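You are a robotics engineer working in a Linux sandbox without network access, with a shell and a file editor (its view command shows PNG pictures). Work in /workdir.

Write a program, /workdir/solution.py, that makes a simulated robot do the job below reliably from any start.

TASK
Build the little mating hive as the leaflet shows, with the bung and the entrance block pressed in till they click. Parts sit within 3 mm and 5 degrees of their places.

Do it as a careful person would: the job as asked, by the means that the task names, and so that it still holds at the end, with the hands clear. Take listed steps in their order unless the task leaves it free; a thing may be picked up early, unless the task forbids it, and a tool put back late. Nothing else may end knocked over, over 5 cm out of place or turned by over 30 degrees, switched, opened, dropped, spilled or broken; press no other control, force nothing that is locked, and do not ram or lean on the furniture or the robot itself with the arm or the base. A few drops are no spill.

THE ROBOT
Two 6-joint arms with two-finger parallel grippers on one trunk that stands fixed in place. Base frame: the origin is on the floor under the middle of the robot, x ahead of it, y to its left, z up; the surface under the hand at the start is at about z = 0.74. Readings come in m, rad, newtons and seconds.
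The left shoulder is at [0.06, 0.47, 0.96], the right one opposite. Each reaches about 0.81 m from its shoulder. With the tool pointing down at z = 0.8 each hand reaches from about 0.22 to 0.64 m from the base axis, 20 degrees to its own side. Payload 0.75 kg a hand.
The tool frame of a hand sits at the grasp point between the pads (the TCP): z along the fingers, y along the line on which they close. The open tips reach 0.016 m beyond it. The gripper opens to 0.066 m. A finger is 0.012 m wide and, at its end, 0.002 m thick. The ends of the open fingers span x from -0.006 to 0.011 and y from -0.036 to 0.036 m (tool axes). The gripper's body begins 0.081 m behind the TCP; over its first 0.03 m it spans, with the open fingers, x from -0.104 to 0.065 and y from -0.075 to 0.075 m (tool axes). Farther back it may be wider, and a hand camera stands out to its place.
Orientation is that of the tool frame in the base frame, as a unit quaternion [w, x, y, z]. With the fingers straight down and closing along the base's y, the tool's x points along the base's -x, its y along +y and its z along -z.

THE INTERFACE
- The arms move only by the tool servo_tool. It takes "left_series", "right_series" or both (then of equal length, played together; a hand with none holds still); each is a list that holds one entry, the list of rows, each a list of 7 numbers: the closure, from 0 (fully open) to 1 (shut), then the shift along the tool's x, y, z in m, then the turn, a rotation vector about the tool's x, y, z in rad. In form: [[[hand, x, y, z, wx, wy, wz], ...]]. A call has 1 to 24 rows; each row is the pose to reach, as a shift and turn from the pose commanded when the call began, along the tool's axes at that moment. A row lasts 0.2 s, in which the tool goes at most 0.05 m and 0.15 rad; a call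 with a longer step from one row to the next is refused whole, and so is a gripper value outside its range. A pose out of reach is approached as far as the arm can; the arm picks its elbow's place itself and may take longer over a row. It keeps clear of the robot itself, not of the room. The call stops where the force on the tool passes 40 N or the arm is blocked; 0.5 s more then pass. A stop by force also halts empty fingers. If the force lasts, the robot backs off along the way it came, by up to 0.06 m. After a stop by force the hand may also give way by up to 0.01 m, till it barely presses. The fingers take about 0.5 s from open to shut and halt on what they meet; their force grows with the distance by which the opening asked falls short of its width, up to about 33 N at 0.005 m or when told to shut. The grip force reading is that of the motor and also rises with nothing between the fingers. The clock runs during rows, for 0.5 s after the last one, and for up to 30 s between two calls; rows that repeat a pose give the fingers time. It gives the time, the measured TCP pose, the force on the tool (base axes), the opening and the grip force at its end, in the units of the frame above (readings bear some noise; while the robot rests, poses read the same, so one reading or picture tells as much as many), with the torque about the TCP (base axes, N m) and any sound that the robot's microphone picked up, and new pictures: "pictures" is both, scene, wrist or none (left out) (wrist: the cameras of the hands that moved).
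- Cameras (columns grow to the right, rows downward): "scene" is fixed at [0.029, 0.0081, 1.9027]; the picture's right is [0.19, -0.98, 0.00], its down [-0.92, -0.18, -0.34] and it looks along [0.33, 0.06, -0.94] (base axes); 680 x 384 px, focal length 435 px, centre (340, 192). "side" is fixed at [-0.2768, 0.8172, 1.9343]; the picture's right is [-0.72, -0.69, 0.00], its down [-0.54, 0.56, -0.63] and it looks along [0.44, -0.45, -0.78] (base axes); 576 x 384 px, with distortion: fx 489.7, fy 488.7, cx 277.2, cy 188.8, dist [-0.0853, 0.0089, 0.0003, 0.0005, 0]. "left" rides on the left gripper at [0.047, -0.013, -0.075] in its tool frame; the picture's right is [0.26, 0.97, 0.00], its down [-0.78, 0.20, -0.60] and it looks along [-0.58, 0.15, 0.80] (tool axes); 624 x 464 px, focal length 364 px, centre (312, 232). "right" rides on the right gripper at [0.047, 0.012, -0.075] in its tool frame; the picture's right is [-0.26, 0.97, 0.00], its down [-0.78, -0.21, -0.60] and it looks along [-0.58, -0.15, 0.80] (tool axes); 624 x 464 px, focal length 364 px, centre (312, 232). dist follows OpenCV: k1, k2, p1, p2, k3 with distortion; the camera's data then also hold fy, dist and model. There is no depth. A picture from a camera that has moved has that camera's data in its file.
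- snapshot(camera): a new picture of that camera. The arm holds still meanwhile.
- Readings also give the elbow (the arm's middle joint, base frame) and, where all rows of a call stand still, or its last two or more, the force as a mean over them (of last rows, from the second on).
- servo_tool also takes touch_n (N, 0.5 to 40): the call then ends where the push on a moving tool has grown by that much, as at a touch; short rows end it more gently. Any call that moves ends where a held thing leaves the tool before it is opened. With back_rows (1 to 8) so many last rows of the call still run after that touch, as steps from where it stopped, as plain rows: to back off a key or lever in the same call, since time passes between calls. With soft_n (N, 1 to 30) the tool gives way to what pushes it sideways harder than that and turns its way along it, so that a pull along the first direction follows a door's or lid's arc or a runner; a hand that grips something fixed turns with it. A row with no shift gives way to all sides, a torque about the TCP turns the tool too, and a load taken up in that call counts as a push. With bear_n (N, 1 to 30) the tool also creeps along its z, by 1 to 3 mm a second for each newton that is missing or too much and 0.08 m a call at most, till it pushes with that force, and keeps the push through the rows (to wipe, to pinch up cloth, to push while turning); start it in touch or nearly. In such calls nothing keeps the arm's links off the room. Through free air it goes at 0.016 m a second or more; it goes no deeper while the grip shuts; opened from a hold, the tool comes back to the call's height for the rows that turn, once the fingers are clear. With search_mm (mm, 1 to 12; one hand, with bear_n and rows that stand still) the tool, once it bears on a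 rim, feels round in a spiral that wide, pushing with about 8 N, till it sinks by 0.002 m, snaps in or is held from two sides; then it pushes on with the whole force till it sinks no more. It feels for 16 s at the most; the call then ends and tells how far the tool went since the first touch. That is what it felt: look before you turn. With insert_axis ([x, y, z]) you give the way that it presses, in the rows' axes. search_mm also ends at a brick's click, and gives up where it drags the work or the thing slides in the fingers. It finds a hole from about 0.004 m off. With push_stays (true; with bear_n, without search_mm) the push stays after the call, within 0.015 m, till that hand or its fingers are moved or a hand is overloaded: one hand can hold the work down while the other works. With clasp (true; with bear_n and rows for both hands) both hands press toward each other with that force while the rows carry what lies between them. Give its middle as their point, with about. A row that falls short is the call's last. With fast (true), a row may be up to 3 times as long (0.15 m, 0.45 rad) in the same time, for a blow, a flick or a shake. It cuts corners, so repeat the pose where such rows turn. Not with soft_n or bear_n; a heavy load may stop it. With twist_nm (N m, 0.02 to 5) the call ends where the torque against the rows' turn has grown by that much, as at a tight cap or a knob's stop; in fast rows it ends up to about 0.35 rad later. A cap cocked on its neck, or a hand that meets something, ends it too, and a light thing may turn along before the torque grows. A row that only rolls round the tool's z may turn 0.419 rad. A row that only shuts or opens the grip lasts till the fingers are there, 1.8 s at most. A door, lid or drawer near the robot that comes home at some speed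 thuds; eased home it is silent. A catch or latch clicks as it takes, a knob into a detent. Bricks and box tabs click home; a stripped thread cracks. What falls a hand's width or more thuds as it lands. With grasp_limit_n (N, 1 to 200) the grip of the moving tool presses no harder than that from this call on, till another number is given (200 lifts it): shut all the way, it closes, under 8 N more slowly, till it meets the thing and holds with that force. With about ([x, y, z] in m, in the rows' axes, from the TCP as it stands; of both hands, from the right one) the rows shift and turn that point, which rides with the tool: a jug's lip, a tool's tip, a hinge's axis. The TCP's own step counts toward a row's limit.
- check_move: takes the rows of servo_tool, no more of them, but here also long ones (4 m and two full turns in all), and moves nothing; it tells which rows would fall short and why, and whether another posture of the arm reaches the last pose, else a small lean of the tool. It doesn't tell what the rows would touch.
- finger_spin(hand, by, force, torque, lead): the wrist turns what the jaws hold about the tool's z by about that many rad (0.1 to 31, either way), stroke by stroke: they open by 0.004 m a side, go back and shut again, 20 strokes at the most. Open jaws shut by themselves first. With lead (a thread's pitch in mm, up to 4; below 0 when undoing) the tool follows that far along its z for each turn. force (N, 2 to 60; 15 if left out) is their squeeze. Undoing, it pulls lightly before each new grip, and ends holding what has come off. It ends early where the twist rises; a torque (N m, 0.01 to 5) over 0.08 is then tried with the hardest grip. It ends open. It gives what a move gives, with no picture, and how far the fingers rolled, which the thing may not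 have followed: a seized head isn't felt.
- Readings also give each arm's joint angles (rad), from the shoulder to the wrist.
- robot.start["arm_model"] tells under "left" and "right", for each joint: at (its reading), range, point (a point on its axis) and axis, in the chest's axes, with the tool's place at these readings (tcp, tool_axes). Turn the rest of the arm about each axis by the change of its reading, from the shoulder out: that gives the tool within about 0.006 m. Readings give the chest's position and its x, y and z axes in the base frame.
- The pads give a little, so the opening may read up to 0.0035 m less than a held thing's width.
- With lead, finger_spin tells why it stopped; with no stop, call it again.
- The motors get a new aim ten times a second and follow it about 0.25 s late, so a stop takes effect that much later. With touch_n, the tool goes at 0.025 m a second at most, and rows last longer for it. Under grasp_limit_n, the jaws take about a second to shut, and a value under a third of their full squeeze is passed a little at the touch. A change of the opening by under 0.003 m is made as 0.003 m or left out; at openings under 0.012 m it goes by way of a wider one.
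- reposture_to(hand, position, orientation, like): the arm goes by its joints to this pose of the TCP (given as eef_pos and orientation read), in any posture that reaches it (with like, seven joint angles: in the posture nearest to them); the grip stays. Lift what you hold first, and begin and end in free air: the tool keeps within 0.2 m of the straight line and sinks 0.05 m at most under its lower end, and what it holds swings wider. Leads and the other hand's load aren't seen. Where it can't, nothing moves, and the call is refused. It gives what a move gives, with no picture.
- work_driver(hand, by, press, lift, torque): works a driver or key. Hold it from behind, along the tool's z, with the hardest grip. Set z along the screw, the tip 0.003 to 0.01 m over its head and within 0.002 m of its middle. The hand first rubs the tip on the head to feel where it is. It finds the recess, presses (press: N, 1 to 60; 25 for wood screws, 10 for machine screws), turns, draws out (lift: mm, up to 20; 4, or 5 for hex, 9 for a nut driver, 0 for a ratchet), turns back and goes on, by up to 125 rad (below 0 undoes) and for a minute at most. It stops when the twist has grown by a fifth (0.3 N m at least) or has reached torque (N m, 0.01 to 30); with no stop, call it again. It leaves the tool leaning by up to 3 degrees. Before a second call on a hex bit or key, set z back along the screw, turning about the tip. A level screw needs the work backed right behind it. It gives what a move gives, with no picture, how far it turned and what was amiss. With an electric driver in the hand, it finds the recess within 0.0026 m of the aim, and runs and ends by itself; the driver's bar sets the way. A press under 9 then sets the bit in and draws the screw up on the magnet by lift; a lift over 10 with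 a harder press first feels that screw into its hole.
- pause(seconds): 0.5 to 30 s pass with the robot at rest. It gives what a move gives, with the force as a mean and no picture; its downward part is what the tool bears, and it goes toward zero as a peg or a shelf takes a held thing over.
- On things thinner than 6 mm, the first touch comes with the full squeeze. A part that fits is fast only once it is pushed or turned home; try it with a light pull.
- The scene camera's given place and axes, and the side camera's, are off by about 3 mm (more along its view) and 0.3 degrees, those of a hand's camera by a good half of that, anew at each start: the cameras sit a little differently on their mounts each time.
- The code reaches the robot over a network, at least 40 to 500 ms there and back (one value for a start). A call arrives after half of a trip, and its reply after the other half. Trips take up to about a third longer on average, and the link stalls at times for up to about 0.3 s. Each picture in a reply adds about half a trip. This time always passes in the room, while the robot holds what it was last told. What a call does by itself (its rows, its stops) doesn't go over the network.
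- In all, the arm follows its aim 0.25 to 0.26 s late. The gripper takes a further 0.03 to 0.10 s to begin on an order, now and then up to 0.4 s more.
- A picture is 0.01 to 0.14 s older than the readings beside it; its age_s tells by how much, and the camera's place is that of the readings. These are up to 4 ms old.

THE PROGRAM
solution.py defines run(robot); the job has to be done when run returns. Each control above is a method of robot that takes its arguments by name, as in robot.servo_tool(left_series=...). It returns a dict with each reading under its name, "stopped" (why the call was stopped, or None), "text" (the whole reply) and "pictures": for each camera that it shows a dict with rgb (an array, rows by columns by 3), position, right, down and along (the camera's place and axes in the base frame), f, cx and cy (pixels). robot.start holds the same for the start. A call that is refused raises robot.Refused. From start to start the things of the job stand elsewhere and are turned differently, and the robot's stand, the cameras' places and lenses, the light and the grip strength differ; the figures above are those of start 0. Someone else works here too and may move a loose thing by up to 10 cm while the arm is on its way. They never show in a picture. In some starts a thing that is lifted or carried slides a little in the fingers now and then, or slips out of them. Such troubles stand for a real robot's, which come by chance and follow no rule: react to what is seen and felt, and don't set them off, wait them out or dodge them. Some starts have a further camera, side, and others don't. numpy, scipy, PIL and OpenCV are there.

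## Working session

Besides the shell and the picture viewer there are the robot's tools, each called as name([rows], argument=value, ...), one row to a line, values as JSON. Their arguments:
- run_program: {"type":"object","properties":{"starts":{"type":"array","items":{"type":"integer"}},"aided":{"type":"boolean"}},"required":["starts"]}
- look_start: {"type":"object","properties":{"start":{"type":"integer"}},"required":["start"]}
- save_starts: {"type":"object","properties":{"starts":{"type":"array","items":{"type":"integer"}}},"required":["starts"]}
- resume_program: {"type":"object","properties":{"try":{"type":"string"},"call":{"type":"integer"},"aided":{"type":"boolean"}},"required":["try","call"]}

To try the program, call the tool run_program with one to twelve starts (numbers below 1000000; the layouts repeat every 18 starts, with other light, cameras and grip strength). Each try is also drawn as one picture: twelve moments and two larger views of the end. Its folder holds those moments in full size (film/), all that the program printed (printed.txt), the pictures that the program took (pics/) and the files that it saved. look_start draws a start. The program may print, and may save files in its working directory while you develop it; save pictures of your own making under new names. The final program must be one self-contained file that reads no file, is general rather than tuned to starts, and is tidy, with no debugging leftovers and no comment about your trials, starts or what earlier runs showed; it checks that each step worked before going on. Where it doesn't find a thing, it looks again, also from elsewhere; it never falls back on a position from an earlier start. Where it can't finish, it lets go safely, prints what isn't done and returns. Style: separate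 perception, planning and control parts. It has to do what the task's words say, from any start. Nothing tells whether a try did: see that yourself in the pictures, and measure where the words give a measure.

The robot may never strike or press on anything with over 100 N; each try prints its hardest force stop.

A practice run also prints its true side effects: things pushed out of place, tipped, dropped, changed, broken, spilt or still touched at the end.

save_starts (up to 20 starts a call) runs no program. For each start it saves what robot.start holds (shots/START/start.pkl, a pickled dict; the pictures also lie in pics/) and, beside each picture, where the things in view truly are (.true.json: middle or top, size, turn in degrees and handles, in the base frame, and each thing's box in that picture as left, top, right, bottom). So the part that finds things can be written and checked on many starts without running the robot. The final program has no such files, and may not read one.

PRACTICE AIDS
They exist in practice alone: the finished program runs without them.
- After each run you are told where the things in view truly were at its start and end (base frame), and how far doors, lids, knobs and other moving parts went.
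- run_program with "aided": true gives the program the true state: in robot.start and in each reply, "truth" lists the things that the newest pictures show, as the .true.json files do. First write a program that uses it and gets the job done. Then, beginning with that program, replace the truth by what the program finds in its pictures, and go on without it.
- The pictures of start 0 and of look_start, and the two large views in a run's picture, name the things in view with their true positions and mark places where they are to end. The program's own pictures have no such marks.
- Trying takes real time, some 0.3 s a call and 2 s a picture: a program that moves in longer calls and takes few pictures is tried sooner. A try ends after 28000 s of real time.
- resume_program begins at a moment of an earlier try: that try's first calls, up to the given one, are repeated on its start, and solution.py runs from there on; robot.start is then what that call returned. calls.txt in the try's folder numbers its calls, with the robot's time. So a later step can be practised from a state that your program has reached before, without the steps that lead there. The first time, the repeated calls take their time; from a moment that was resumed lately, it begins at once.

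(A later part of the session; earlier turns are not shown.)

```bash
cd /workdir; cat dev/src/20_models.py; cat dev/src/35_survey.py
```

```text
# ============================================================ models

TABLE = 0.74
HANDS = ('left', 'right')
DOWN = np.diag([-1.0, 1.0, -1.0, 1.0])

# The robot's platform and its trunk.
ROBOT_BOXES = np.array([[(-0.5, 0.194), (-0.7, 0.7), (0.795, 0.835)],
                        [(-0.2, 0.07), (-0.07, 0.07), (0.0, 2.0)]])


class Shape:
    """A part made of boxes and round pieces, with the edges a camera can see.

    boxes: (x0, x1, y0, y1, z0, z1, material); material None cuts away.
    rounds: (radius, z0, z1) about the z axis.  rings: (x, radius, z) edges.
    bulk: coarser boxes for collision tests, if the boxes are too many.
    spots: (x, y, z, material) colours seen from above, besides those of the boxes' tops.
    blunt: (x, y) half sizes within which the edges are rounded and count for less.
    round_sides: the upright edges are too round to go by, unless the part lies.
    """

    PIECE = 12

    def __init__(self, boxes=(), rounds=(), rings=(), bulk=None, spots=(), blunt=(0, 0), round_sides=False):
        spans = np.sort(np.array([b[:6] for b in boxes], float).reshape(-1, 3, 2))
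        edges = self._box_edges(spans, [b[6] for b in boxes]) if boxes else []
        pieces, owners = [], []
        for number, (a, b) in enumerate(edges):
            cuts = np.linspace(a, b, int(np.ceil(np.linalg.norm(b - a) / self.PIECE)) + 1)
            pieces += zip(cuts[:-1], cuts[1:])
            owners += [number] * (len(cuts) - 1)
        for number, (x, radius, z) in enumerate(rings):
            for k, a in enumerate(np.arange(16) * np.pi / 8):
                middle = np.array([x + radius * np.cos(a), radius * np.sin(a), z])
                half = np.array([-np.sin(a), np.cos(a), 0]) * radius * 0.15
                pieces.append((middle - half, middle + half))
                owners.append(len(edges) + 4 * number + k // 4)
        self.pieces, self.owners = np.array(pieces) / 1000, np.array(owners)
        self.is_round = round_sides & (self.pieces[:, 0, 2] != self.pieces[:, 1, 2])
        self.sharpness = np.where((np.abs(pieces)[..., :2] < blunt).all((1, 2)), 0.25, 1)
        self.solids = spans[[b[6] is not None for b in boxes]] / 1000
        self.rounds = np.array(rounds, float).reshape(-1, 3) / 1000
        self.bulk = self.solids if bulk is None else np.sort(np.reshape(bulk, (-1, 3, 2))) / 1000
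        self.body, self.paints = (self.solids, [b[6] for b in boxes if b[6]]) if boxes else (self.bulk, [spots[0][3]])
        self.bounds = np.stack([self.bulk[..., 0].min(0), self.bulk[..., 1].max(0)], -1)
        self.skin, self.corners = skin(self.bulk), np.array(list(itertools.product(*self.bounds)))
        self.middle, spots = shift(*self.bounds.mean(1)), list(spots)
        for (xs, ys, zs), box in zip(spans, boxes):
            across = [np.linspace(*s, 2 * int(np.ptp(s) ** 0.5 / 4 + 1) + 1)[1::2] for s in (xs, ys)]
            spots += [(x, y, zs[1], box[6]) for x, y in itertools.product(*across) if box[6]]
        self.spots, self.materials = np.array([s[:3] for s in spots]) / 1000, [s[3] for s in spots]

    @staticmethod
    def _box_edges(spans, materials):
        """Edges of the union of the boxes, and seams between materials."""
        grid = [np.unique(spans[:, a]) for a in range(3)]
        names = [None] + sorted({m for m in materials if m})
        cells = np.zeros([len(g) + 1 for g in grid], int)
        for span, material in zip(spans, materials):
            where = tuple(slice(*(np.searchsorted(grid[a], span[a]) + 1)) for a in range(3))
            cells[where] = names.index(material)
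        edges = []
        for axis in range(3):
            u, v = [k for k in range(3) if k != axis]
            c = cells.transpose(u, v, axis)
            a, b, d, e = c[:-1, :-1], c[1:, :-1], c[1:, 1:], c[:-1, 1:]
            flat = ((a == b) & (d == e)) | ((a == e) & (b == d))
            kind = (~flat & (a * b * d * e == 0)) * (1 + a + 8 * b + 64 * d + 512 * e)
            for i, j in zip(*np.nonzero(kind.any(2))):
                breaks = np.nonzero(np.diff(kind[i, j]))[0]
                for k0, k1 in zip(breaks[:-1], breaks[1:]):
                    if kind[i, j, k0 + 1]:
                        edge = np.zeros((2, 3))
                        edge[:, u], edge[:, v] = grid[u][i], grid[v][j]
                        edge[:, axis] = grid[axis][[k0, k1]]
                        edges.append(edge)
        return edges


def skin(boxes, step=0.024):
    """Points spread over the faces of some boxes."""
    points = []
    for box in boxes:
        axes = [np.linspace(low, high, int((high - low) / step) + 2) for low, high in box]
        grid = np.stack(np.meshgrid(*axes), -1).reshape(-1, 3)
        points.append(grid[((grid == box[:, 0]) | (grid == box[:, 1])).any(1)])
    return np.concatenate(points)


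CORNERS = list(itertools.product((-1, 1), (-1, 1)))


def floor_shape():
    base = [(-125, 125, -78, 78, 0, 15, 'pine'), (-55, 55, -108, -78, 0, 14, 'yellow')]
    post = [(99, 120.1, 51.7, 72.9), (94, 99, 64.9, 72.9), (112.1, 120.1, 46.8, 51.7),
            (94, 101.9, 46.8, 51.7), (94, 99, 51.7, 54.7)]
    posts = [(i * a, i * b, j * c, j * d, 15, 140, 'beech')
             for i, j in CORNERS for a, b, c, d in post]
    bulk = [b[:6] for b in base] + [(i * 94, i * 120, j * 47, j * 73, 15, 140) for i, j in CORNERS]
    return Shape(base + posts, bulk=bulk)


def long_wall_shape(inward, paint, cuts=()):
    y0, y1 = inward * 4.5, inward * 12.5
    teeth = [(-92, -87), (-69.3, -53.9), (-36.3, -20.9), (-3.3, 12.3), (29.8, 40.2), (53.9, 59)]
    boxes = [(-98, 98, -4.5, 4.5, 0, 100, paint), (-92, 59, y0, y1, 72, 84, 'beech')]
    boxes += [(a, b, y0, y1, 84, 89.7, 'beech') for a, b in teeth]
    return Shape(boxes + list(cuts), bulk=[boxes[0][:6], (-92, 59, y0, y1, 72, 90)])


def rack_shape():
    rails = [(-121, 121, y + s * 5.5, y + s * 14.7, 8, 22, 'grey')
             for y in (-56, 0, 56) for s in (-1, 1)]
    return Shape([(-122, 122, -74, 74, 0, 8, 'grey')] + rails, bulk=[(-122, 122, -74, 74, 0, 22)])


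def holder_shape():
    rails = [(-118, 118, s * 47, s * 58, 85, 96, 'grey') for s in (-1, 1)]
    legs = [(i * 107, i * 118, j * 47, j * 58, 6, 85, 'grey') for i, j in CORNERS]
    return Shape([(-118, 118, -58, 58, 0, 6, 'grey')] + rails + legs)


def frame_shape():
    top = (-8, 8, -54, 54, -14, 0, 'beech')
    bars = [(-8, 8, s * 37, s * 44, -90, -14, 'beech') for s in (-1, 1)]
    bars += [(-8, 8, -44, 44, -90, -83, 'beech'), (-1.5, 1.5, -37, 37, -83, -14, 'wax')]
    return Shape([top] + bars, bulk=[top[:6], (-8, 8, -44, 44, -90, -14)])


SHAPES = {
    'floor': floor_shape(),
    'rack': rack_shape(),
    'holder': holder_shape(),
    'back wall': long_wall_shape(-1, 'blue'),
    'front wall': long_wall_shape(1, 'yellow', [(-20.3, 20.3, -4.5, 4.5, 3.2, 13.2, None)]),
    'end wall': Shape([(-51, 51, -4.5, 4.5, 0, 100, 'white')]),
    'block': Shape([(-24, 24, -16, 0, 0, 16, 'red'), (-19.7, 19.7, 0, 9, 4, 12.2, 'pine')]),
    'feeder': Shape([(-20, 20, -44, 44, 0, 80, 'green'), (-17.7, 17.7, -41.7, 41.7, 3, 80, None),
                     (-17, 17, -3, 3, 3, 96, 'green')], round_sides=True,
                    spots=[(15 * i, 39 * j, z, 'green') for i, j in CORNERS for z in (0, 80)]),
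    'excluder': Shape([(-6, 6, -54, 54, -14, 0, 'white'), (-2, 2, -46, 46, -97, -14, 'steel')]),
    'frame': frame_shape(),
    'crown': Shape([(-111, 111, -45.5, 45.5, 0, 8, 'pine'), (-92.5, 92.5, -64, 64, 0, 8, 'pine'),
                    (-38.5, 38.5, -8.6, 8.6, 8, 22, 'beech')],
                   rings=[(78, 12.4, 8)], spots=[(78, 0, 8, 'shade')]),
    'bung': Shape(rounds=[(15.6, 7.6, 19.4), (13.6, 19.4, 21.4), (11.8, 0, 7.6)],
                  rings=[(0, 13.8, 21.5), (0, 15.75, 19.5), (0, 15.75, 7.5)],
                  bulk=[(-14, 14, -14, 14, 0, 21.5)],
                  spots=[(6 * i, 6 * j, 21.5, 'brown') for i, j in CORNERS]),
    'roof': Shape([(-128.5, 128.5, -81.5, 81.5, 0, 28.7, 'red'),
                   (-109, 109, -10.2, 10.2, 28.7, 45.5, 'red')], blunt=(110, 11)),
}

# The leaflet's steps: name, shape, and place on the floor (x to the right, y to the back).
QUARTER = turn(2, np.pi / 2)
LEAFLET = [
    ('back wall', 'back wall', mm(0, 59.8, 15.8)),
    ('left wall', 'end wall', mm(-107, 0, 15.8) @ QUARTER),
    ('right wall', 'end wall', mm(107, 0, 15.8) @ QUARTER),
    ('front wall', 'front wall', mm(0, -59.8, 15.8)),
    ('block', 'block', mm(0, -64.3, 15.8)),
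    ('feeder', 'feeder', mm(78, 0, 15.8)),
    ('excluder', 'excluder', mm(47, 0, 113.8)),
    ('frame 1', 'frame', mm(-78, 0, 113.8)),
    ('frame 2', 'frame', mm(-45, 0, 113.8)),
    ('frame 3', 'frame', mm(-12, 0, 113.8)),
    ('frame 4', 'frame', mm(21, 0, 113.8)),
    ('crown', 'crown', mm(0, 0, 115.8)),
    ('bung', 'bung', mm(78, 0, 116.5)),
    ('roof', 'roof', mm(0, 0, 122)),
]
KINDS = {name: kind for name, kind, _ in LEAFLET}
PLACES = {name: place for name, _, place in LEAFLET}

# The slots of the two stands in which parts are delivered.
SLOTS = {
    'back wall': ('rack', mm(0, 56, 8)),
    'front wall': ('rack', mm(0, 0, 8)),
    'left wall': ('rack', mm(-68, -56, 8)),
    'right wall': ('rack', mm(68, -56, 8)),
    'excluder': ('holder', mm(94, 0, 110)),
    'frame 1': ('holder', mm(47, 0, 110)),
    'frame 2': ('holder', mm(0, 0, 110)),
    'frame 3': ('holder', mm(-47, 0, 110)),
    'frame 4': ('holder', mm(-94, 0, 110)),
}

# The gripper in its tool frame: a finger is a stack of (z0, z1, x0, x1, thickness).
FULL_OPENING = 0.066
FINGER = np.array([(6, 16, -4, 9, 5), (-4, 6, -9, 12, 8), (-16, -4, -14, 16, 13),
                   (-30, -16, -21, 23, 19), (-52, -30, -30, 31, 25), (-76, -52, -23, 23, 25)]) / 1000
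HAND_BOXES = np.array([(-26, 26, -76, 76, -102, -76), (44, 68, -26, 26, -90, -62),
                       (-108, -45, -30, 30, -138, -93), (-45, 45, -26, 26, -135, -84),
                       (-32, 32, -32, 32, -200, -135)]).reshape(-1, 3, 2) / 1000

# What a finger hides, more closely: a wedge bounded by planes (normal, distance), and its root.
FINGER_WEDGE = np.array([(0, -1, 0, 0.3), (0, -1, -0.08, 0.8), (0, 0, 1, 17), (0, 0, -1, 76), (1, 0.25, 0.32, 15),
                         (-1, 0.25, 0.32, 9), (0, 1, 0.36, 9), (0, 1, 0, 27), (1, 0, 0, 32)]) * [1, 1, 1, 0.001]
FINGER_ROOT = np.array([[(-26, 24.5), (12, 34), (-76, -42)]]) / 1000


def gripper_boxes(opening):
    fingers = [[(x0, x1), sorted((s * opening / 2, s * (opening / 2 + thickness))), (z0, z1)]
               for s in (-1, 1) for z0, z1, x0, x1, thickness in FINGER]
    return np.concatenate([fingers, HAND_BOXES])


class Kinematics:
    """Forward and inverse kinematics of one arm, for single poses or stacks."""

    UPPER, FORE, HAND = (0.0596, 0.3), 0.3, 0.1997
    LOW = np.array([-2.9, -1.7, 0.3, -2.85, 0.05, -2.85])
    HIGH = np.array([2.9, 1.15, 2.95, 2.85, 2.1, 2.85])

    def __init__(self, hand):
        self.sign = -1 if hand == 'left' else 1
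        self.shoulder = np.array([0.06, -0.47 * self.sign, 0.96])

    def frames(self, q):
        """The frames of the six joints and of the tool."""
        q = np.moveaxis(np.asarray(q, float), -1, 0)
        links = [turn(2, self.sign * q[0]), turn(1, q[1]),
                 shift(self.UPPER[0], 0, self.UPPER[1]) @ turn(1, q[2]), turn(2, self.sign * q[3]),
                 shift(z=self.FORE) @ turn(1, q[4]), turn(2, self.sign * q[5]), shift(z=self.HAND)]
        return list(itertools.accumulate(links, np.matmul, initial=shift(*self.shoulder)))[1:]

    def forward(self, q):
        return self.frames(q)[-1]

    def jacobian(self, q, at=None):
        """The motion of a point on the hand, the TCP if left out, for each joint."""
        frames = self.frames(q)
        at = frames[-1][:3, 3] if at is None else at
        axes = [f[:3, k] * (self.sign if k == 2 else 1) for f, k in zip(frames, (2, 1, 1, 2, 1, 2))]
        return np.array([np.r_[np.cross(a, at - f[:3, 3]), a] for a, f in zip(axes, frames)]).T

    def inverse(self, T):
        """Joint angles for tool poses; NaN where the arm doesn't reach."""
        x, y, z = np.moveaxis(T[..., :3, 3] - self.HAND * T[..., :3, 2] - self.shoulder, -1, 0)
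        upper, bend = np.hypot(*self.UPPER), np.arctan2(*self.UPPER)
        cosine = (x * x + y * y + z * z - upper ** 2 - self.FORE ** 2) / (2 * upper * self.FORE)
        elbow = np.arccos(np.clip(cosine, -1, 1))
        lift = np.arctan2(np.hypot(x, y), z) - np.arctan2(self.FORE * np.sin(elbow),
                                                          upper + self.FORE * np.cos(elbow))
        waist = np.arctan2(y, x)
        M = np.swapaxes(turn(2, waist) @ turn(1, lift + elbow), -1, -2) @ T
        q = np.stack([self.sign * waist, lift - bend, elbow + bend,
                      self.sign * np.arctan2(M[..., 1, 2], M[..., 0, 2]),
                      np.arccos(np.clip(M[..., 2, 2], -1, 1)),
                      self.sign * np.arctan2(M[..., 2, 1], -M[..., 2, 0])], -1)
        return np.where(((q > self.LOW) & (q < self.HIGH)).all(-1, keepdims=True), q, np.nan)


# Each material's red, green and blue as a multiple of the table's.
COLOURS = {'pine': (1.18, 1.21, 1.17), 'beech': (1.41, 1.47, 1.5), 'yellow': (1.27, 1.38, 0.89),
           'red': (0.99, 0.68, 0.77), 'green': (0.34, 0.67, 0.53), 'blue': (0.79, 1.14, 1.51),
           'white': (1.44, 1.74, 2.08), 'brown': (0.69, 0.66, 0.76), 'shade': (0.77, 0.77, 0.8),
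           'grey': (1.09, 1.16, 1.24)}


def tones(rgb):
    """Brightness, redness and yellowness on a log scale."""
    axes = np.array([(1 / 3, 1 / 3, 1 / 3), (3, -3, 0), (0, 3, -3)], 'f4')
    return np.log(np.minimum(rgb, 255, dtype='f4') + 10) @ axes.T


def spots_from_above(shape, at):
    """Points spread over what shows of a shape in some pose from above, and their materials."""
    corners = apply(at, shape.corners)
    shares = np.array(list(itertools.product(np.arange(0.06, 1, 0.11), np.arange(0.06, 1, 0.11), [1])))
    starts = corners.min(0) + shares * np.ptp(corners, axis=0)
    enter, leave = ray_spans(apply(inverse(at), starts), -at[2, :3], shape.body)
    depths = np.where(enter < leave, enter, np.inf)
    hit = np.isfinite(depths.min(1))
    return starts[hit] - np.outer(depths[hit].min(1), [0, 0, 1]), np.array(shape.paints)[depths[hit].argmin(1)]


class Template:
    """What shows of a thing and its riders from above: spots of colour and level edges.

    rest is the thing's pose over a point of the table; it stands upright there if that is left out.
    """

    def __init__(self, world, thing, rest=None):
        self.rest = shift(z=-thing.shape.bounds[2, 0]) if rest is None else rest
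        group = [(part.shape, self.rest @ world.relative(part, thing)) for part in [thing] + world.riders(thing)]

        def shows(points, covers):
            clear, eye = np.ones(len(points), bool), np.array([0, 0, 50.0])
            for shape, at in covers:
                clear &= ~crosses_boxes(eye, apply(inverse(at), points) - eye, shape.solids + [5e-4, -5e-4])
            return clear

        spots = np.concatenate([apply(at, shape.spots) for shape, at in group])
        materials = np.concatenate([shape.materials for shape, _ in group])
        if rest is not None:
            spots, materials = spots_from_above(thing.shape, rest)
        keep = shows(spots, group[1:]) & np.isin(materials, list(COLOURS))
        self.spots, self.materials = spots[keep], materials[keep]
        kinds, index, counts = np.unique(self.materials, return_inverse=True, return_counts=True)
        self.weights = 1 / counts[index] / len(kinds)

        ends = np.concatenate([apply(at, shape.pieces) for shape, at in group])
        middles, along = ends.mean(1), ends[:, 1] - ends[:, 0]
        on_top = np.abs(middles[:, 2:] - self.spots[:, 2]).min(1) < 0.003
        lengths = np.cumsum(np.hypot(*along.T[:2]) * on_top * shows(middles, group))
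        chosen = np.searchsorted(lengths, (np.arange(96) + 0.5) / 96 * lengths[-1])
        self.edges, self.headings = middles[chosen], np.arctan2(*along[chosen].T[1::-1])
        self.radius = np.hypot(*self.edges.T[:2]).max()


class Survey:
    """A picture laid out over the table's plan, to find things wherever they lie."""

    CELL, BORDER = 0.003, 56
    ZONE = np.array([(0.2, 0.74), (-0.46, 0.76)])

    def __init__(self, picture, camera):
        self.picture, self.camera = picture, camera
        self.xs, self.ys = (np.arange(low / self.CELL - self.BORDER, high / self.CELL + self.BORDER) * self.CELL
                            for low, high in self.ZONE)
        self.inner = (slice(self.BORDER, -self.BORDER),) * 2
        self.image = picture.rgb.astype('f4')
        coarser = self.CELL * picture.focal / (camera[2, 3] - TABLE)
        if coarser > 1.5:
            self.image = cv2.GaussianBlur(self.image, (0, 0), 0.4 * coarser)
        self.maps = {}
        colours, seen = self._layer(0.0)
        middle = (slice(self.BORDER + 40, -self.BORDER - 10), slice(self.BORDER + 30, -self.BORDER - 50))
        self.table = np.median(colours[middle][seen[middle]] if seen[middle].any() else colours[0], axis=0)

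    def _layer(self, height):
        grid = np.stack(np.broadcast_arrays(self.xs[:, None], self.ys, TABLE + height), -1)
        pixels = self.picture.project(self.camera, grid)[0].astype('f4')
        seen = ((pixels > 1) & (pixels < self.picture.size - 2)).all(-1)
        return cv2.remap(self.image, np.clip(pixels, -9, 9999), None, cv2.INTER_LINEAR), seen

    def _map(self, height, material=None):
        """How like a material each cell is; with none, its edge's doubled heading as a complex number."""
        key = round(height / 0.004), material
        if key not in self.maps:
            colours, seen = self._layer(0.004 * key[0])
            colours = tones(colours)
            if material:
                colour = tones((self.table + 10) * COLOURS[material] - 10)
                spread = 0.3 * ((colour - tones(self.table)) ** 2).sum() + 0.02
                values = np.exp(-((colours - colour) ** 2).sum(-1) / spread)
            else:
                gx, gy = (cv2.Sobel(colours, -1, *order, scale=1 / 4) for order in ((0, 1), (1, 0)))
                values = ((gy - 1j * gx) ** 2).sum(-1) / ((gx ** 2 + gy ** 2).sum(-1) + 0.025)
            self.maps[key] = values * seen
        return self.maps[key]

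    def table_edges(self, near, left):
        """The table's front x and left y, looking outward from those that it is known to reach."""
        colours, seen = self._layer(0.0)
        unlike = np.linalg.norm(tones(colours) - tones(self.table), axis=2) + ~seen
        i, j = np.searchsorted(self.xs, near), np.searchsorted(self.ys, left)
        edges = []
        for lines in (unlike[i::-1, self.BORDER + 20:j], unlike[i:i + 70, j:].T):
            off = np.percentile(lines, 35, axis=1) > 0.24
            edges.append(self.CELL * max(np.argmax(np.r_[off[:-2] & off[1:-1] & off[2:], True]) - 2, 0))
        return near - edges[0], left + edges[1]

    def likeness(self, shape, at):
        """How well the colours agree with a shape in some pose."""
        spots, materials = spots_from_above(shape, at)
        rows, columns = (np.abs(line - spots[:, k, None]).argmin(1) for k, line in enumerate((self.xs, self.ys)))
        return np.mean([self._map(z - TABLE, material)[i, j] if material in COLOURS else 0.5
                        for i, j, z, material in zip(rows, columns, spots[:, 2], materials)])

    def find(self, template, allowed):
        """The best score and pose for a template, its origin where `allowed(points)` says it may be."""
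        places = np.stack(np.broadcast_arrays(self.xs[:, None], self.ys, TABLE), -1)[self.inner]
        free = allowed(places)
        if not free.any():
            return -np.inf, None
        left, top, columns, rows = cv2.boundingRect(free.astype('u1'))
        window = np.s_[top:top + rows, left:left + columns]
        places, barred = places[window], np.where(free[window], 0, -9).astype('f4')
        spots = [self._map(z, m) * np.float32(0.5 * w)
                 for z, m, w in zip(template.spots[:, 2], template.materials, template.weights)]
        edges = [self._map(z) for z in template.edges[:, 2]]
        best, corner = (-np.inf, None), np.add((top, left), self.BORDER)
        for yaw in np.linspace(-np.pi, np.pi, int(max(1200 * template.radius, 48)), endpoint=False):
            cells = [np.round(apply(turn(2, yaw), points)[:, :2] / self.CELL).astype(int) + corner
                     for points in (template.spots, template.edges)]
            score = barred.copy()
            for values, (i, j) in zip(spots, cells[0]):
                score += values[i:i + rows, j:j + columns]
            a, b = np.nonzero(score > max(0.6 * score.max(), best[0] - 0.5))
            score = score[a, b]
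            for values, (i, j), heading in zip(edges, cells[1], template.headings):
                score += 0.5 / len(edges) * (values[a + i, b + j] * np.exp(-2j * (heading + yaw))).real
            if len(score) and score.max() > best[0]:
                best = score.max(), on_table(*places[a, b][score.argmax(), :2], yaw) @ template.rest
        return best


def upright(thing, at):
    """The pose in which a part stands on the table under a pose, turned the same way."""
    return on_table(*at[:2, 3], yaw_of(at)) @ shift(z=-thing.shape.bounds[2, 0])


def fall_odds(world, thing, survey, last):
    """How likely a part is to have fallen to where it is taken to be, by the colours and the room there."""
    at, shape = world.pose(thing), thing.shape
    points = apply(at, skin(shape.body, 0.02))
    depths = [-box_distance(apply(inverse(world.pose(other)), points), other.shape.body)
              for other in world.known() if other is not thing]
    is_free = np.mean(np.max(depths, axis=0) > 0.001) < 0.15 and points[:, 2].min() > TABLE - 0.012
    return is_free * max(survey.likeness(shape, at) - 0.2, 0) * (1 - 0.1 * np.linalg.norm(difference(at, last)[3:]))


def tumbled_guesses(world, thing, survey, last):
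    """The poses near its last one in which a picture may show a part, on any side and at any height."""
    shape, found = thing.shape, []
    twins = [world.pose(other) @ shape.middle for other in world.known() if other.kind == thing.kind]
    attitudes = [np.eye(4), turn(0, np.pi)] + [turn(axis, k * np.pi / 4) for axis in (0, 1) for k in (-2, -1, 1, 2)]

    def allowed(points):
        away = np.linalg.norm(points[..., None, :2] - np.array([last @ shape.middle] + twins)[:, :2, 3], axis=-1)
        return (away[..., 0] < 0.2) & (away[..., 1:] > 0.015).all(-1)

    world.put(thing, None, last, np.zeros(6))
    for attitude, height in itertools.product(attitudes, (0, 0.02, 0.06, 0.11)):
        rest = attitude @ inverse(shape.middle)
        rest = shift(z=height - apply(rest, shape.corners)[:, 2].min()) @ rest
        score, at = survey.find(Template(world, thing, rest), allowed)
        found += [(score - 0.5 * height, at)] * bool(score > 0)
    world.forget(thing)
    guesses = []
    for _, at in sorted(found, key=lambda entry: -entry[0]):
        about = shift(*(at @ shape.middle)[:3, 3])
        for guess in about @ turn(2, np.array([0, np.pi])) @ inverse(about) @ at:
            offs = [difference(guess @ shape.middle, other @ shape.middle) for other in guesses]
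            if all(np.linalg.norm(off / ([0.03] * 3 + [0.4] * 3)) > 1 for off in offs):
                guesses.append(guess)
    return guesses[:16]
```

```bash
cd /workdir; sed -n 1,215p dev/src/45_plans.py
```

```text
# Where the fingers grip and where they end, in the tool frame.
PAD, TIP = mm(3, 0, 12), mm(3, 0, 16)


def tightness(gap, least, ample):
    """The cost of a narrow gap."""
    return np.where(gap < least, np.inf, np.maximum(ample - gap, 0) / (ample - least))


class Grips:
    """The ways to hold a kind of part: tool poses in its frame, and what each one costs.

    pads: (x, y, z, cost) of the point between the fingertips, in millimetres.
    headings: turns of the closing line from the part's y; leans: turns about that line.
    """

    def __init__(self, kind, width, pads, headings, leans, best_lean=0):
        self.width, self.tools, self.costs = width / 1000, [], []
        self.opening = self.width + (0.03 if kind == 'floor' else 0.014)
        body = skin(gripper_boxes(self.opening)[np.r_[3:6, 9:17]])
        for (*pad, cost), heading, lean, flip in itertools.product(pads, headings, leans, (0, np.pi)):
            tool = (mm(*pad) @ turn(2, np.radians(heading)) @ turn(1, np.radians(lean))
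                    @ turn(2, flip) @ DOWN @ inverse(PAD))
            if box_distance(apply(tool, body), SHAPES[kind].bulk).min() > 0.003:
                self.tools.append(tool)
                self.costs.append(cost + 0.25 * ((lean - best_lean) / 30) ** 2)
        self.tools, self.costs = np.array(self.tools), np.array(self.costs)

    def nearest(self, tool):
        """The number of the grip that is most like a tool pose."""
        return np.linalg.norm(((self.tools - tool) @ PAD)[:, :3] * [0.03, 0.03, 0.03, 1], axis=(1, 2)).argmin()

    def pair_costs(self):
        return pair_costs(self.tools, self.tools, self.opening)


def pair_costs(tools, others, opening, least=0.007):
    """What it costs to have two grips on a part at once, by the gap between the hands."""
    boxes, pads = gripper_boxes(opening), others @ PAD
    points, gaps = skin(boxes[np.r_[1:6, 12:17]], 0.03), np.zeros((len(tools), len(others)))
    for tool, pad, row in zip(tools, tools @ PAD, gaps):
        apart = (np.linalg.norm((pads - pad)[:, :3, 3], axis=1) > 0.02) & (pads[:, :3, 2] @ pad[:3, 2] < 0.7)
        apart &= ((pads - pad)[:, :3, 3] * (pads - pad)[:, :3, 2]).sum(1) < 0
        between = inverse(tool) @ others[apart]
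        row[apart] = box_distance(apply(np.array([between, inverse(between)]), points), boxes).min((0, 2), initial=1)
    return tightness(gaps, least, 0.016)


BAR_PADS = [(0, y, -9 if abs(y) > 30 else -7, abs(y) / 30) for y in (-43, -22, -12, 0, 12, 22, 43)]
GRIPS = {kind: Grips(kind, *rest) for kind, *rest in [
    ('floor', 26, [(107 * i, 60 * j, 122, 0) for i, j in CORNERS], (0, 90), range(-40, 41, 10)),
    ('back wall', 17, [(4, -4, 77, 0)], (0,), range(-30, 31, 10)),
    ('front wall', 17, [(4, 4, 77, 0)], (0,), range(-30, 31, 10)),
    ('end wall', 9, [(0, 0, 80, 0)], (0,), range(-24, 25, 8)),
    ('block', 48, [(0, -9, 9, 0)], (90,), range(-40, 41, 8)),
    ('feeder', 6, [(0, 0, 84, 0)], (0,), range(-16, 17, 8)),
    ('excluder', 12, BAR_PADS, (90,), range(-55, 56, 11)),
    ('frame', 16, BAR_PADS, (90,), range(-55, 56, 11)),
    ('crown', 17, [(0, 0, 15, 0)], (0,), range(-30, 31, 10)),
    ('bung', 31.5, [(0, 0, 13.5, 0)], range(0, 180, 30), range(-20, 21, 10)),
    ('roof', 22, [(x, 0, 37, abs(x) / 25) for x in range(-45, 46, 15)], (0,), range(-40, 41, 10)),
]}

# The heights over its place at which a part can catch on a rim, and how many of its turns look alike.
GATES = {'back wall': [0.124], 'front wall': [0.124], 'end wall': [0.124], 'block': [0.0],
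         'feeder': [0.124, 0.1, 0.0], 'excluder': [0.099, 0.016], 'frame': [0.092, 0.016],
         'crown': [0.024], 'bung': [0.0073], 'roof': [0.018]}
ALIKE = {'end wall': 2, 'feeder': 2, 'excluder': 2, 'frame': 2, 'roof': 2, 'bung': 12}


def list_braces():
    """Tool poses, in the floor's frame, that set the shut fingertips against the back wall."""
    height, heading, lean, roll = (a.ravel() for a in np.meshgrid(
        [50, 65, 80], np.radians(range(-40, 41, 10)), np.radians(range(40, 81, 10)), np.arange(4) * np.pi / 2))
    tools = mm(0, 65.3, height) @ turn(2, heading) @ turn(0, -lean) @ turn(2, roll) @ DOWN @ inverse(TIP)
    points = apply(tools, skin(gripper_boxes(0)[np.r_[2:6, 8:17]], 0.012))
    hive = np.r_[SHAPES['floor'].bulk, [[(-0.1, 0.1), (-0.0643, 0.0643), (0, 0.116)]]]
    gaps = np.array([min(box_distance(some, hive).min(), some[:, 2].min() - 0.01) for some in points])
    costs = 0.3 * tightness(gaps, 0.0, 0.004) + (height - 50) / 100
    return tools[np.isfinite(costs)], costs[np.isfinite(costs)]


BRACES, BRACE_COSTS = list_braces()


def places_of(thing):
    """The poses on the floor in which a part is in its place."""
    count = ALIKE.get(thing.kind, 1)
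    return PLACES[thing.name] @ turn(2, 2 * np.pi * np.arange(count) / count)


def misfit(thing, at):
    """How far a pose on the floor is from a part's place, as a share of what is accepted."""
    middle = thing.shape.middle
    offsets = [to_vector(inverse(place @ middle) @ at @ middle) for place in places_of(thing)]
    return min(max(np.linalg.norm(off[:3]) / 0.0026, np.linalg.norm(off[3:]) / 0.07) for off in offsets)


def effort(kin, tools, rise=0.0):
    """The worse of the strains at a tool pose and some way above it."""
    cost = strain(kin.inverse(tools))
    return np.maximum(cost, strain(kin.inverse(shift(z=rise) @ tools))) if rise else cost


def crowding_gaps(name, tools):
    """For tool poses in a part's frame, the gap at its place to the parts that go in before it."""
    step, gaps = list(PLACES).index(name), []
    for _, kind, place in [(None, 'floor', np.eye(4))] + LEAFLET[:step]:
        loose = kind == 'feeder'
        boxes = gripper_boxes(GRIPS[KINDS[name]].width + (0.008 if loose else 0.002))
        points = np.r_[skin(boxes, 0.015), skin(boxes[np.r_[0:3, 6:9]], 0.004)]
        points = apply(inverse(place) @ PLACES[name] @ tools, points)
        gaps.append(box_distance(points, SHAPES[kind].bulk).min(-1) - 0.003 * loose)
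    return np.min(gaps, axis=0)


@functools.cache
def crowding_costs(name):
    """What each grip on a part costs at its place."""
    grips = GRIPS[KINDS[name]]
    return grips.costs + 0.5 * tightness(crowding_gaps(name, grips.tools), 0.0005, 0.004)


def is_cramped(world, thing):
    """Whether a part sits so askew in the fingers that they would meet the hive before it is home."""
    return crowding_gaps(thing.name, world.relative(thing.parent, thing)) < -0.002


def fitting_costs(kin, thing, floors):
    """For each pose of the floor and each grip, what it costs to fit a part."""
    tools = places_of(thing)[:, None] @ GRIPS[thing.kind].tools
    cost = effort(kin, floors[..., None, None, :, :] @ tools, GATES[thing.kind][0] + 0.02)
    return cost.min(-2) + crowding_costs(thing.name)


def picking_costs(world, hand, thing, station=None):
    """For each grip, what it costs to lift a part from where it is, and the tool's pose in its frame.

    Where the arm falls short, the tool may be tipped; the part then swings into line as it is lifted.
    """
    grips, at = GRIPS[thing.kind], world.pose(thing)
    tilts = np.radians([0, -6, 6, -12, 12, -17, 17, -22, 22])
    depth = thing.shape.bounds[2, 1] - (grips.tools[0] @ PAD)[2, 3]
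    raised = grips.width / 2 * np.abs(np.sin(tilts)) * (thing.parent is not world['rack'])
    tools = (shift(z=raised) @ grips.tools[:, None] @ PAD
             @ turn(0, tilts) @ shift(y=-depth / 2 * np.sin(tilts)) @ inverse(PAD))
    cost = effort(hand.kin, at @ tools, 0.03) + (tilts / np.radians(12)) ** 2 + 0.4 * (tilts != 0)
    tools = tools[np.arange(len(tools)), cost.argmin(1)]
    gaps = hand_room(world, hand, thing, station).tool_clearance(at @ tools)
    return cost.min(1) + 0.3 * tightness(gaps, 0.0005, 0.005), tools


def hand_room(world, hand, thing, station=None):
    """The room for an open hand that takes a thing or lets it go, with the hive at its station if given."""
    skip = [thing] + [world['floor']] * (station is not None)
    room = Room(world, hand, skip, GRIPS[thing.kind].opening, held=[], other_arm=False)
    if station is not None:
        room.obstacles.append((inverse(station), SHAPES['floor'].bounds[None]))
    return room


def cheapest(costs, limit=60):
    """The indices of the lowest finite costs, in their order."""
    order = np.argsort(costs, axis=None)[:limit]
    return [np.unravel_index(k, costs.shape) for k in order if np.isfinite(costs.flat[k])]


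def meeting_poses(thing):
    """The upright poses between the arms in which a part may change hands."""
    x, y, yaw = np.meshgrid([0.3, 0.36, 0.42], [-0.12, -0.04, 0.04], np.radians(np.arange(0, 360, 15)))
    return (shift(x, y, 0.92 - thing.shape.bounds[2, 0]) @ turn(2, yaw)).reshape(-1, 4, 4)


def passing_costs(world, thing):
    """For each of the right hand's grips, what it costs to pass a part on to the left and to fit it."""
    left, right = (world.hands[name] for name in HANDS)
    grips = GRIPS[thing.kind]
    tools = meeting_poses(thing) @ grips.tools[:, None]
    taking = effort(left.kin, tools, 0.04) + fitting_costs(left.kin, thing, world.pose(world['floor']))[:, None]
    return (effort(right.kin, tools, 0.04)[:, None] + grips.pair_costs[..., None] + taking).min((1, 2))


def footprint(boxes, step=0.024):
    """Points spread over the ground that some boxes cover."""
    flat = np.array(boxes)
    flat[:, 2] = 0
    return np.unique(skin(flat, step), axis=0)


class GapMap:
    """The distance over the table to the nearest of some boxes, given as (pose, boxes)."""

    CELL, ORIGIN, SIZE = 0.004, np.array([0.0, -0.6]), (250, 370)

    def __init__(self, obstacles):
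        free = np.ones(self.SIZE, 'u1')
        for at, boxes in obstacles:
            for xs, ys, _ in boxes:
                corners = apply(at, np.c_[xs[[0, 0, 1, 1]], ys[[0, 1, 1, 0]], np.zeros(4)])
                cv2.fillConvexPoly(free, self.cells(corners)[:, ::-1].copy(), 0)
        self.gaps = self.CELL * (cv2.distanceTransform(free, cv2.DIST_L2, 5)
                                 - cv2.distanceTransform(1 - free, cv2.DIST_L2, 5))

    def cells(self, points):
        return np.round((points[..., :2] - self.ORIGIN) / self.CELL).astype('i4')

    def gap(self, poses, points):
        """The least distance of some points, for each pose of their frame."""
        cells = np.clip(self.cells(apply(poses, points)), 0, np.subtract(self.SIZE, 1))
        return self.gaps[cells[..., 0], cells[..., 1]].min(-1)


class Floorplan:
    """The floor's cheapest way over the table to a station where the left arm can fit every part."""
```

```bash
cd /workdir; sed -n 140,272p dev/src/60_lookout.py; cat dev/t_res.py; cat dev/mk.sh; cat dev/lib.py
```

```text
        pushed = [part for part in world.riders(stand) if not world.fit([part], pictures)]
        while pushed:
            part = pushed.pop()
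            taken = GapMap([(world.pose(other), other.shape.bulk) for other in world.riders(stand)
                            if other is not part and other not in pushed])
            guesses = shift(x=np.linspace(-0.06, 0.06, 15)) @ world.relative(part, stand)
            free = taken.gap(world.pose(stand) @ guesses, footprint(part.shape.bulk)) > -0.005
            world.search([part], pictures, stand, guesses[free], ASKEW * [1, 0.5, 0.2, 0.3, 0.5, 1.5])
        return bool(world.fit(self.group(stand), pictures))

    @staticmethod
    def either_way(thing, at):
        """A pose, and the same turned round if the thing then looks much the same from afar."""
        turns = [0, np.pi] if thing.kind in ('block', 'crown', 'holder') else [0]
        return at @ thing.shape.middle @ turn(2, np.array(turns)) @ inverse(thing.shape.middle)

    def view(self, arm, points, distance, height=1.0, room=None, avoid=(), face=None):
        """Takes a hand to where its camera sees some points."""
        opening = arm.hand.opening
        if not self.world.riders(arm.hand):
            arm.prepare(opening := FULL_OPENING)
        room = room or Room(self.world, arm.hand, opening=opening)
        arm.travel(plan_view(arm.hand, room, points, distance, height, arm.q, avoid, opening, face))

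    def view_thing(self, arm, thing, avoid=()):
        points = apply(self.world.pose(thing), thing.shape.corners)
        points = points.mean(0) + 0.7 * (points - points.mean(0))
        self.view(arm, points, 0.2 + 0.3 * np.ptp(thing.shape.bounds[0]), avoid=avoid)

    def clear_for(self, arm):
        """Gets the other arm out of the way of one that is to work on the table."""
        other = self.rig.arms[self.world.other(arm.hand).name]
        if other.pose[1, 3] * other.kin.sign > -0.2:
            other.travel(READY)

    def sight(self, thing, arm=None, tried=None):
        """Looks at a thing with a hand's camera, from several places if need be. Tells whether it is there."""
        world, tried = self.world, [] if tried is None else tried
        if arm is None:
            arm = self.nearest_arm(world.pose(thing)[:3, 3])
        self.clear_for(arm)
        for _ in range(3):
            self.view_thing(arm, thing, tried)
            tried.append(arm.q)
            pictures = [self.rig.picture(arm.hand.name)]
            if self.confirm(thing, pictures):
                guesses = self.either_way(thing, world.pose(thing))
                if thing.parent is None and len(guesses) > 1 and not world.is_toppled(thing):
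                    world.search(self.group(thing), pictures, None, guesses, 0.3 * LYING)
                return True
        return False

    def locate(self, thing, arm=None):
        """Makes sure of a thing's place; if it has gone from there, searches for it."""
        if not self.sight(thing, arm):
            base = self.world.base(thing)
            if self.world.is_toppled(thing) or base is not thing and self.sight(base, arm):
                self.world.forget(thing)
            else:
                self.hunt(base)
            raise Trouble(f'the {thing.name} was not where it had been')

    def hunt(self, thing):
        """Searches the whole table for a thing: with the scene camera, then with the hands' cameras."""
        world, last, ruled_out = self.world, self.world.pose(thing), []
        self.park()
        spots = sorted(([0.42, y, TABLE] for y in (-0.3, -0.05, 0.2, 0.48)), key=lambda p: abs(p[1] - last[1, 3]))
        for spot in [None] + spots:
            camera = 'scene'
            if spot:
                camera = 'left' if spot[1] > 0 else 'right'
                self.clear_for(self.rig.arms[camera])
                self.view(self.rig.arms[camera], np.array([spot]), 0.36, 1.3)
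            survey = self.survey(camera)
            for around in [last] + [None] * (1 if spot else 3):
                score, at = self.detect(survey, thing, around, ruled_out=ruled_out)
                if score > self.LIKELY:
                    world.put(thing, None, at, LYING)
                    if self.sight(thing):
                        return
                    ruled_out.append(at)
        world.put(thing, None, last, LYING)
        raise Trouble(f'the {thing.name} cannot be found')

    def find_fallen(self, thing):
        """Looks for a part that has got away: in the stand or hive that it was over, around there, then anywhere."""
        world, last = self.world, thing.last_seen
        try:
            if not (self.find_seated(thing, last) or self.find_tumbled(thing, last)):
                world.put(thing, None, upright(thing, last), LYING)
                self.hunt(thing)
        except Trouble:
            world.forget(thing)
            thing.last_seen = last
            raise

    def find_seated(self, thing, last):
        world = self.world
        for name, seat in [('floor', PLACES[thing.name])] + [SLOTS[name] for name in SLOTS if name == thing.name]:
            over = inverse(world.pose(world[name])) @ last
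            if np.linalg.norm((over - seat)[:2, 3]) < 0.04:
                world.forget(thing)
                world.doubt(world[name], 0.5 * LYING)
                if self.sight(world[name]):
                    world.put(thing, world[name], shift(*over[:2, 3], seat[2, 3]) @ turn(2, yaw_of(over)), ASKEW)
                    arm = self.nearest_arm(last[:3, 3])
                    if self.sight(thing, arm) and world.fit([thing], [self.rig.picture(arm.hand.name)], 0.76):
                        return True
        return False

    def find_tumbled(self, thing, last):
        """Searches the place under a part's last pose for it, however it may lie."""
        world, middle, tried = self.world, thing.shape.middle, []
        spot = np.r_[(last @ middle)[:2, 3], TABLE + 0.02]
        arm = self.nearest_arm(spot)
        self.clear_for(arm)
        for _ in range(5):
            world.forget(thing)
            self.view(arm, spot + 0.07 * np.c_[CORNERS + [(0, 0)], np.zeros(5)], 0.3, 1.3, avoid=tried)
            tried.append(arm.q)
            pictures = [self.rig.picture(arm.hand.name)]
            survey = Survey(pictures[0], world.camera(pictures[0]))
            guesses, odds = tumbled_guesses(world, thing, survey, last), lambda: fall_odds(world, thing, survey, last)
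            spot = (guesses[0] @ middle)[:3, 3] if guesses else spot
            if world.search([thing], pictures, None, guesses, TUMBLED, middle, odds):
                views = [arm.q]
                if all(self.sight(thing, arm, views) for _ in range(2)):
                    if not world.is_toppled(thing):
                        world.put(thing, None, upright(thing, world.pose(thing)), 0.5 * LYING)
                    return True
        return False


from lib import *
import time,copy
np.set_printoptions(suppress=True,precision=0,linewidth=200)
if 'g' in sys.argv:
  for k in GRIPS:
    if k=='floor': continue
    t=time.time(); g=any_grips(k); t1=time.time(); pc=g.pair_costs
    print(k,len(g.tools),np.unique((g.widths*1e3).round()),'pairable %d'%np.isfinite(pc.min(1)).sum(),'%.1fs %.1fs'%(t1-t,time.time()-t1),flush=True)
def desc(g,n): p=g.tools[n]@PAD; return 'no %d pad %s z %s y %s w %.0f cost %.1f'%(n,p[:3,3]*1e3,p[:3,2]*100,p[:3,1]*100,g.widths[n]*1e3,g.costs[n])
for r,ck,name,n in (('024_start23','ck0201','front wall',206),('028_start20','ck0206','left wall',212),('028_start20','ck0206','left wall',210),('026_start12','ck0037','feeder',44)):
    r='/workdir/runs/'+r; w=upgrade(world_at(r,ck)); t=w[name]; g=any_grips(t.kind)
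    w.put(t,None,pickle.load(open('/tmp/tum_%s_%d.pkl'%(name[:4],n),'rb')),LYING); t0=time.time()
    try: hand,no,tool,op=plan_rescue(w,t,w.hands.values())
    except Trouble as e: print(name,e); continue
    T=w.pose(t)@tool
    print(name,hand.name,desc(g,no),'slant %.0f'%np.degrees(to_vector(inverse(g.tools[no])@tool)[3]),'open %.0f'%(op*1e3),'at',T[:3,3]*1e3,'z',T[:3,2]*100,'y',T[:3,1]*100,'strain %.1f'%strain(hand.kin.inverse(T)),'%.0fs'%(time.time()-t0),flush=True)
    for k in range(4):
        w.put(t,hand,inverse(g.tools[no]),GRIPPED)
        if is_well_held(w,t): print('  well held'); break
        if name in Floorplan.MOVABLE and lets_stand(t,g.tools[no]): print('  stands at',plan_setting_down(w,t)[:3,3]*1e3); break
        t0=time.time(); at,no=plan_meeting(w,t); giver=hand; hand=w.other(hand)
        print('  ->',hand.name,desc(g,no),'at',(at@t.shape.middle)[:3,3]*1e3,'up',at[2,:3]*100,'strain %.1f %.1f'%(strain(giver.kin.inverse(at@w.relative(giver,t))),strain(hand.kin.inverse(at@g.tools[no]))),'%.1fs'%(time.time()-t0),flush=True)
#!/bin/bash
# usage: dev/mk.sh [runs/X/ckNNNN.pkl[:STOP name] ...]  -> solution.py with hooks; the checkpoint nearest to robot.start is resumed
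cd /workdir; dev/build.sh dev/hooks.py
if [ -n "$1" ]; then echo "RESUME = []" >> solution.py; fi
for a in "$@"; do f="${a%%:*}"; s=""; [[ "$a" == *:* ]] && s="${a#*:}"; echo "RESUME.append(('$(base64 -w0 $f)', '$s'))" >> solution.py; done
python -m py_compile solution.py
from viz import *
import sys,zlib,io
def loads(f):
    u = pickle.Unpickler(io.BytesIO(zlib.decompress(open(f,'rb').read()))); u.persistent_load = lambda k: None if k in('robot','plan') else SHAPES[k]; return u.load()
def rawpic(r,n):
    calls=[l.split() for l in open(r+'/calls.txt')]
    snaps=[int(c[0]) for c in calls if 'snapshot' in c]
    fs=[f for f in sorted(glob.glob(r+'/pics/*.png'),key=lambda f:int(os.path.basename(f).split('_')[0])) if not os.path.basename(f).startswith('000')]
    return fs[len(fs)-len(snaps)+snaps.index(n)] if len(fs)>=len(snaps) else fs[snaps.index(n)-len(snaps)]
import re
def camof(r,n): return re.search(r'_(left|right|scene)\.png',rawpic(r,n)).group(1)
def at_call(w,r,n):
    """sets the hands as they were at picture n and returns the picture"""
    rec=[c for c in pickle.load(open(r+'/rec.pkl','rb')) if c['n']<n and 'left_q' in c][-1]
    for h in w.hands.values(): h.q=rec[h.name+'_q'];h.opening=rec[h.name+'_width']
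    h=w.hands.get(camof(r,n))
    if h: w.age(h)
    return Picture(load(rawpic(r,n)),h)
def world_at(r,n): 
    w=loads(r+'/%s.pkl'%n); return w[1].world if isinstance(w,tuple) else w
def upgrade(w):
    for t in w.things.values():
        for k, v in vars(Thing(t.name, t.kind, t.states)).items(): vars(t).setdefault(k, v)
    for h in w.hands.values():
        for k, v in vars(Hand(h.name,h.offset,h.drift,h.mount)).items(): vars(h).setdefault(k, v)
    return w
```

```bash
cd /workdir; ls runs | tail -30 | tr '\n' ' '
```

```text
029_start36 029_start37 029_start38 029_start39 029_start41 029_start42 029_start44 030_start45 030_start46 030_start47 030_start48 030_start50 030_start51 030_start52 030_start53 030_start54 030_start55 030_start56 030_start57 031_start0 032_start58 032_start59 032_start60 033_start59 034_start59 035_start20 036_start20 037_start59 038_start20 039_start47 
```

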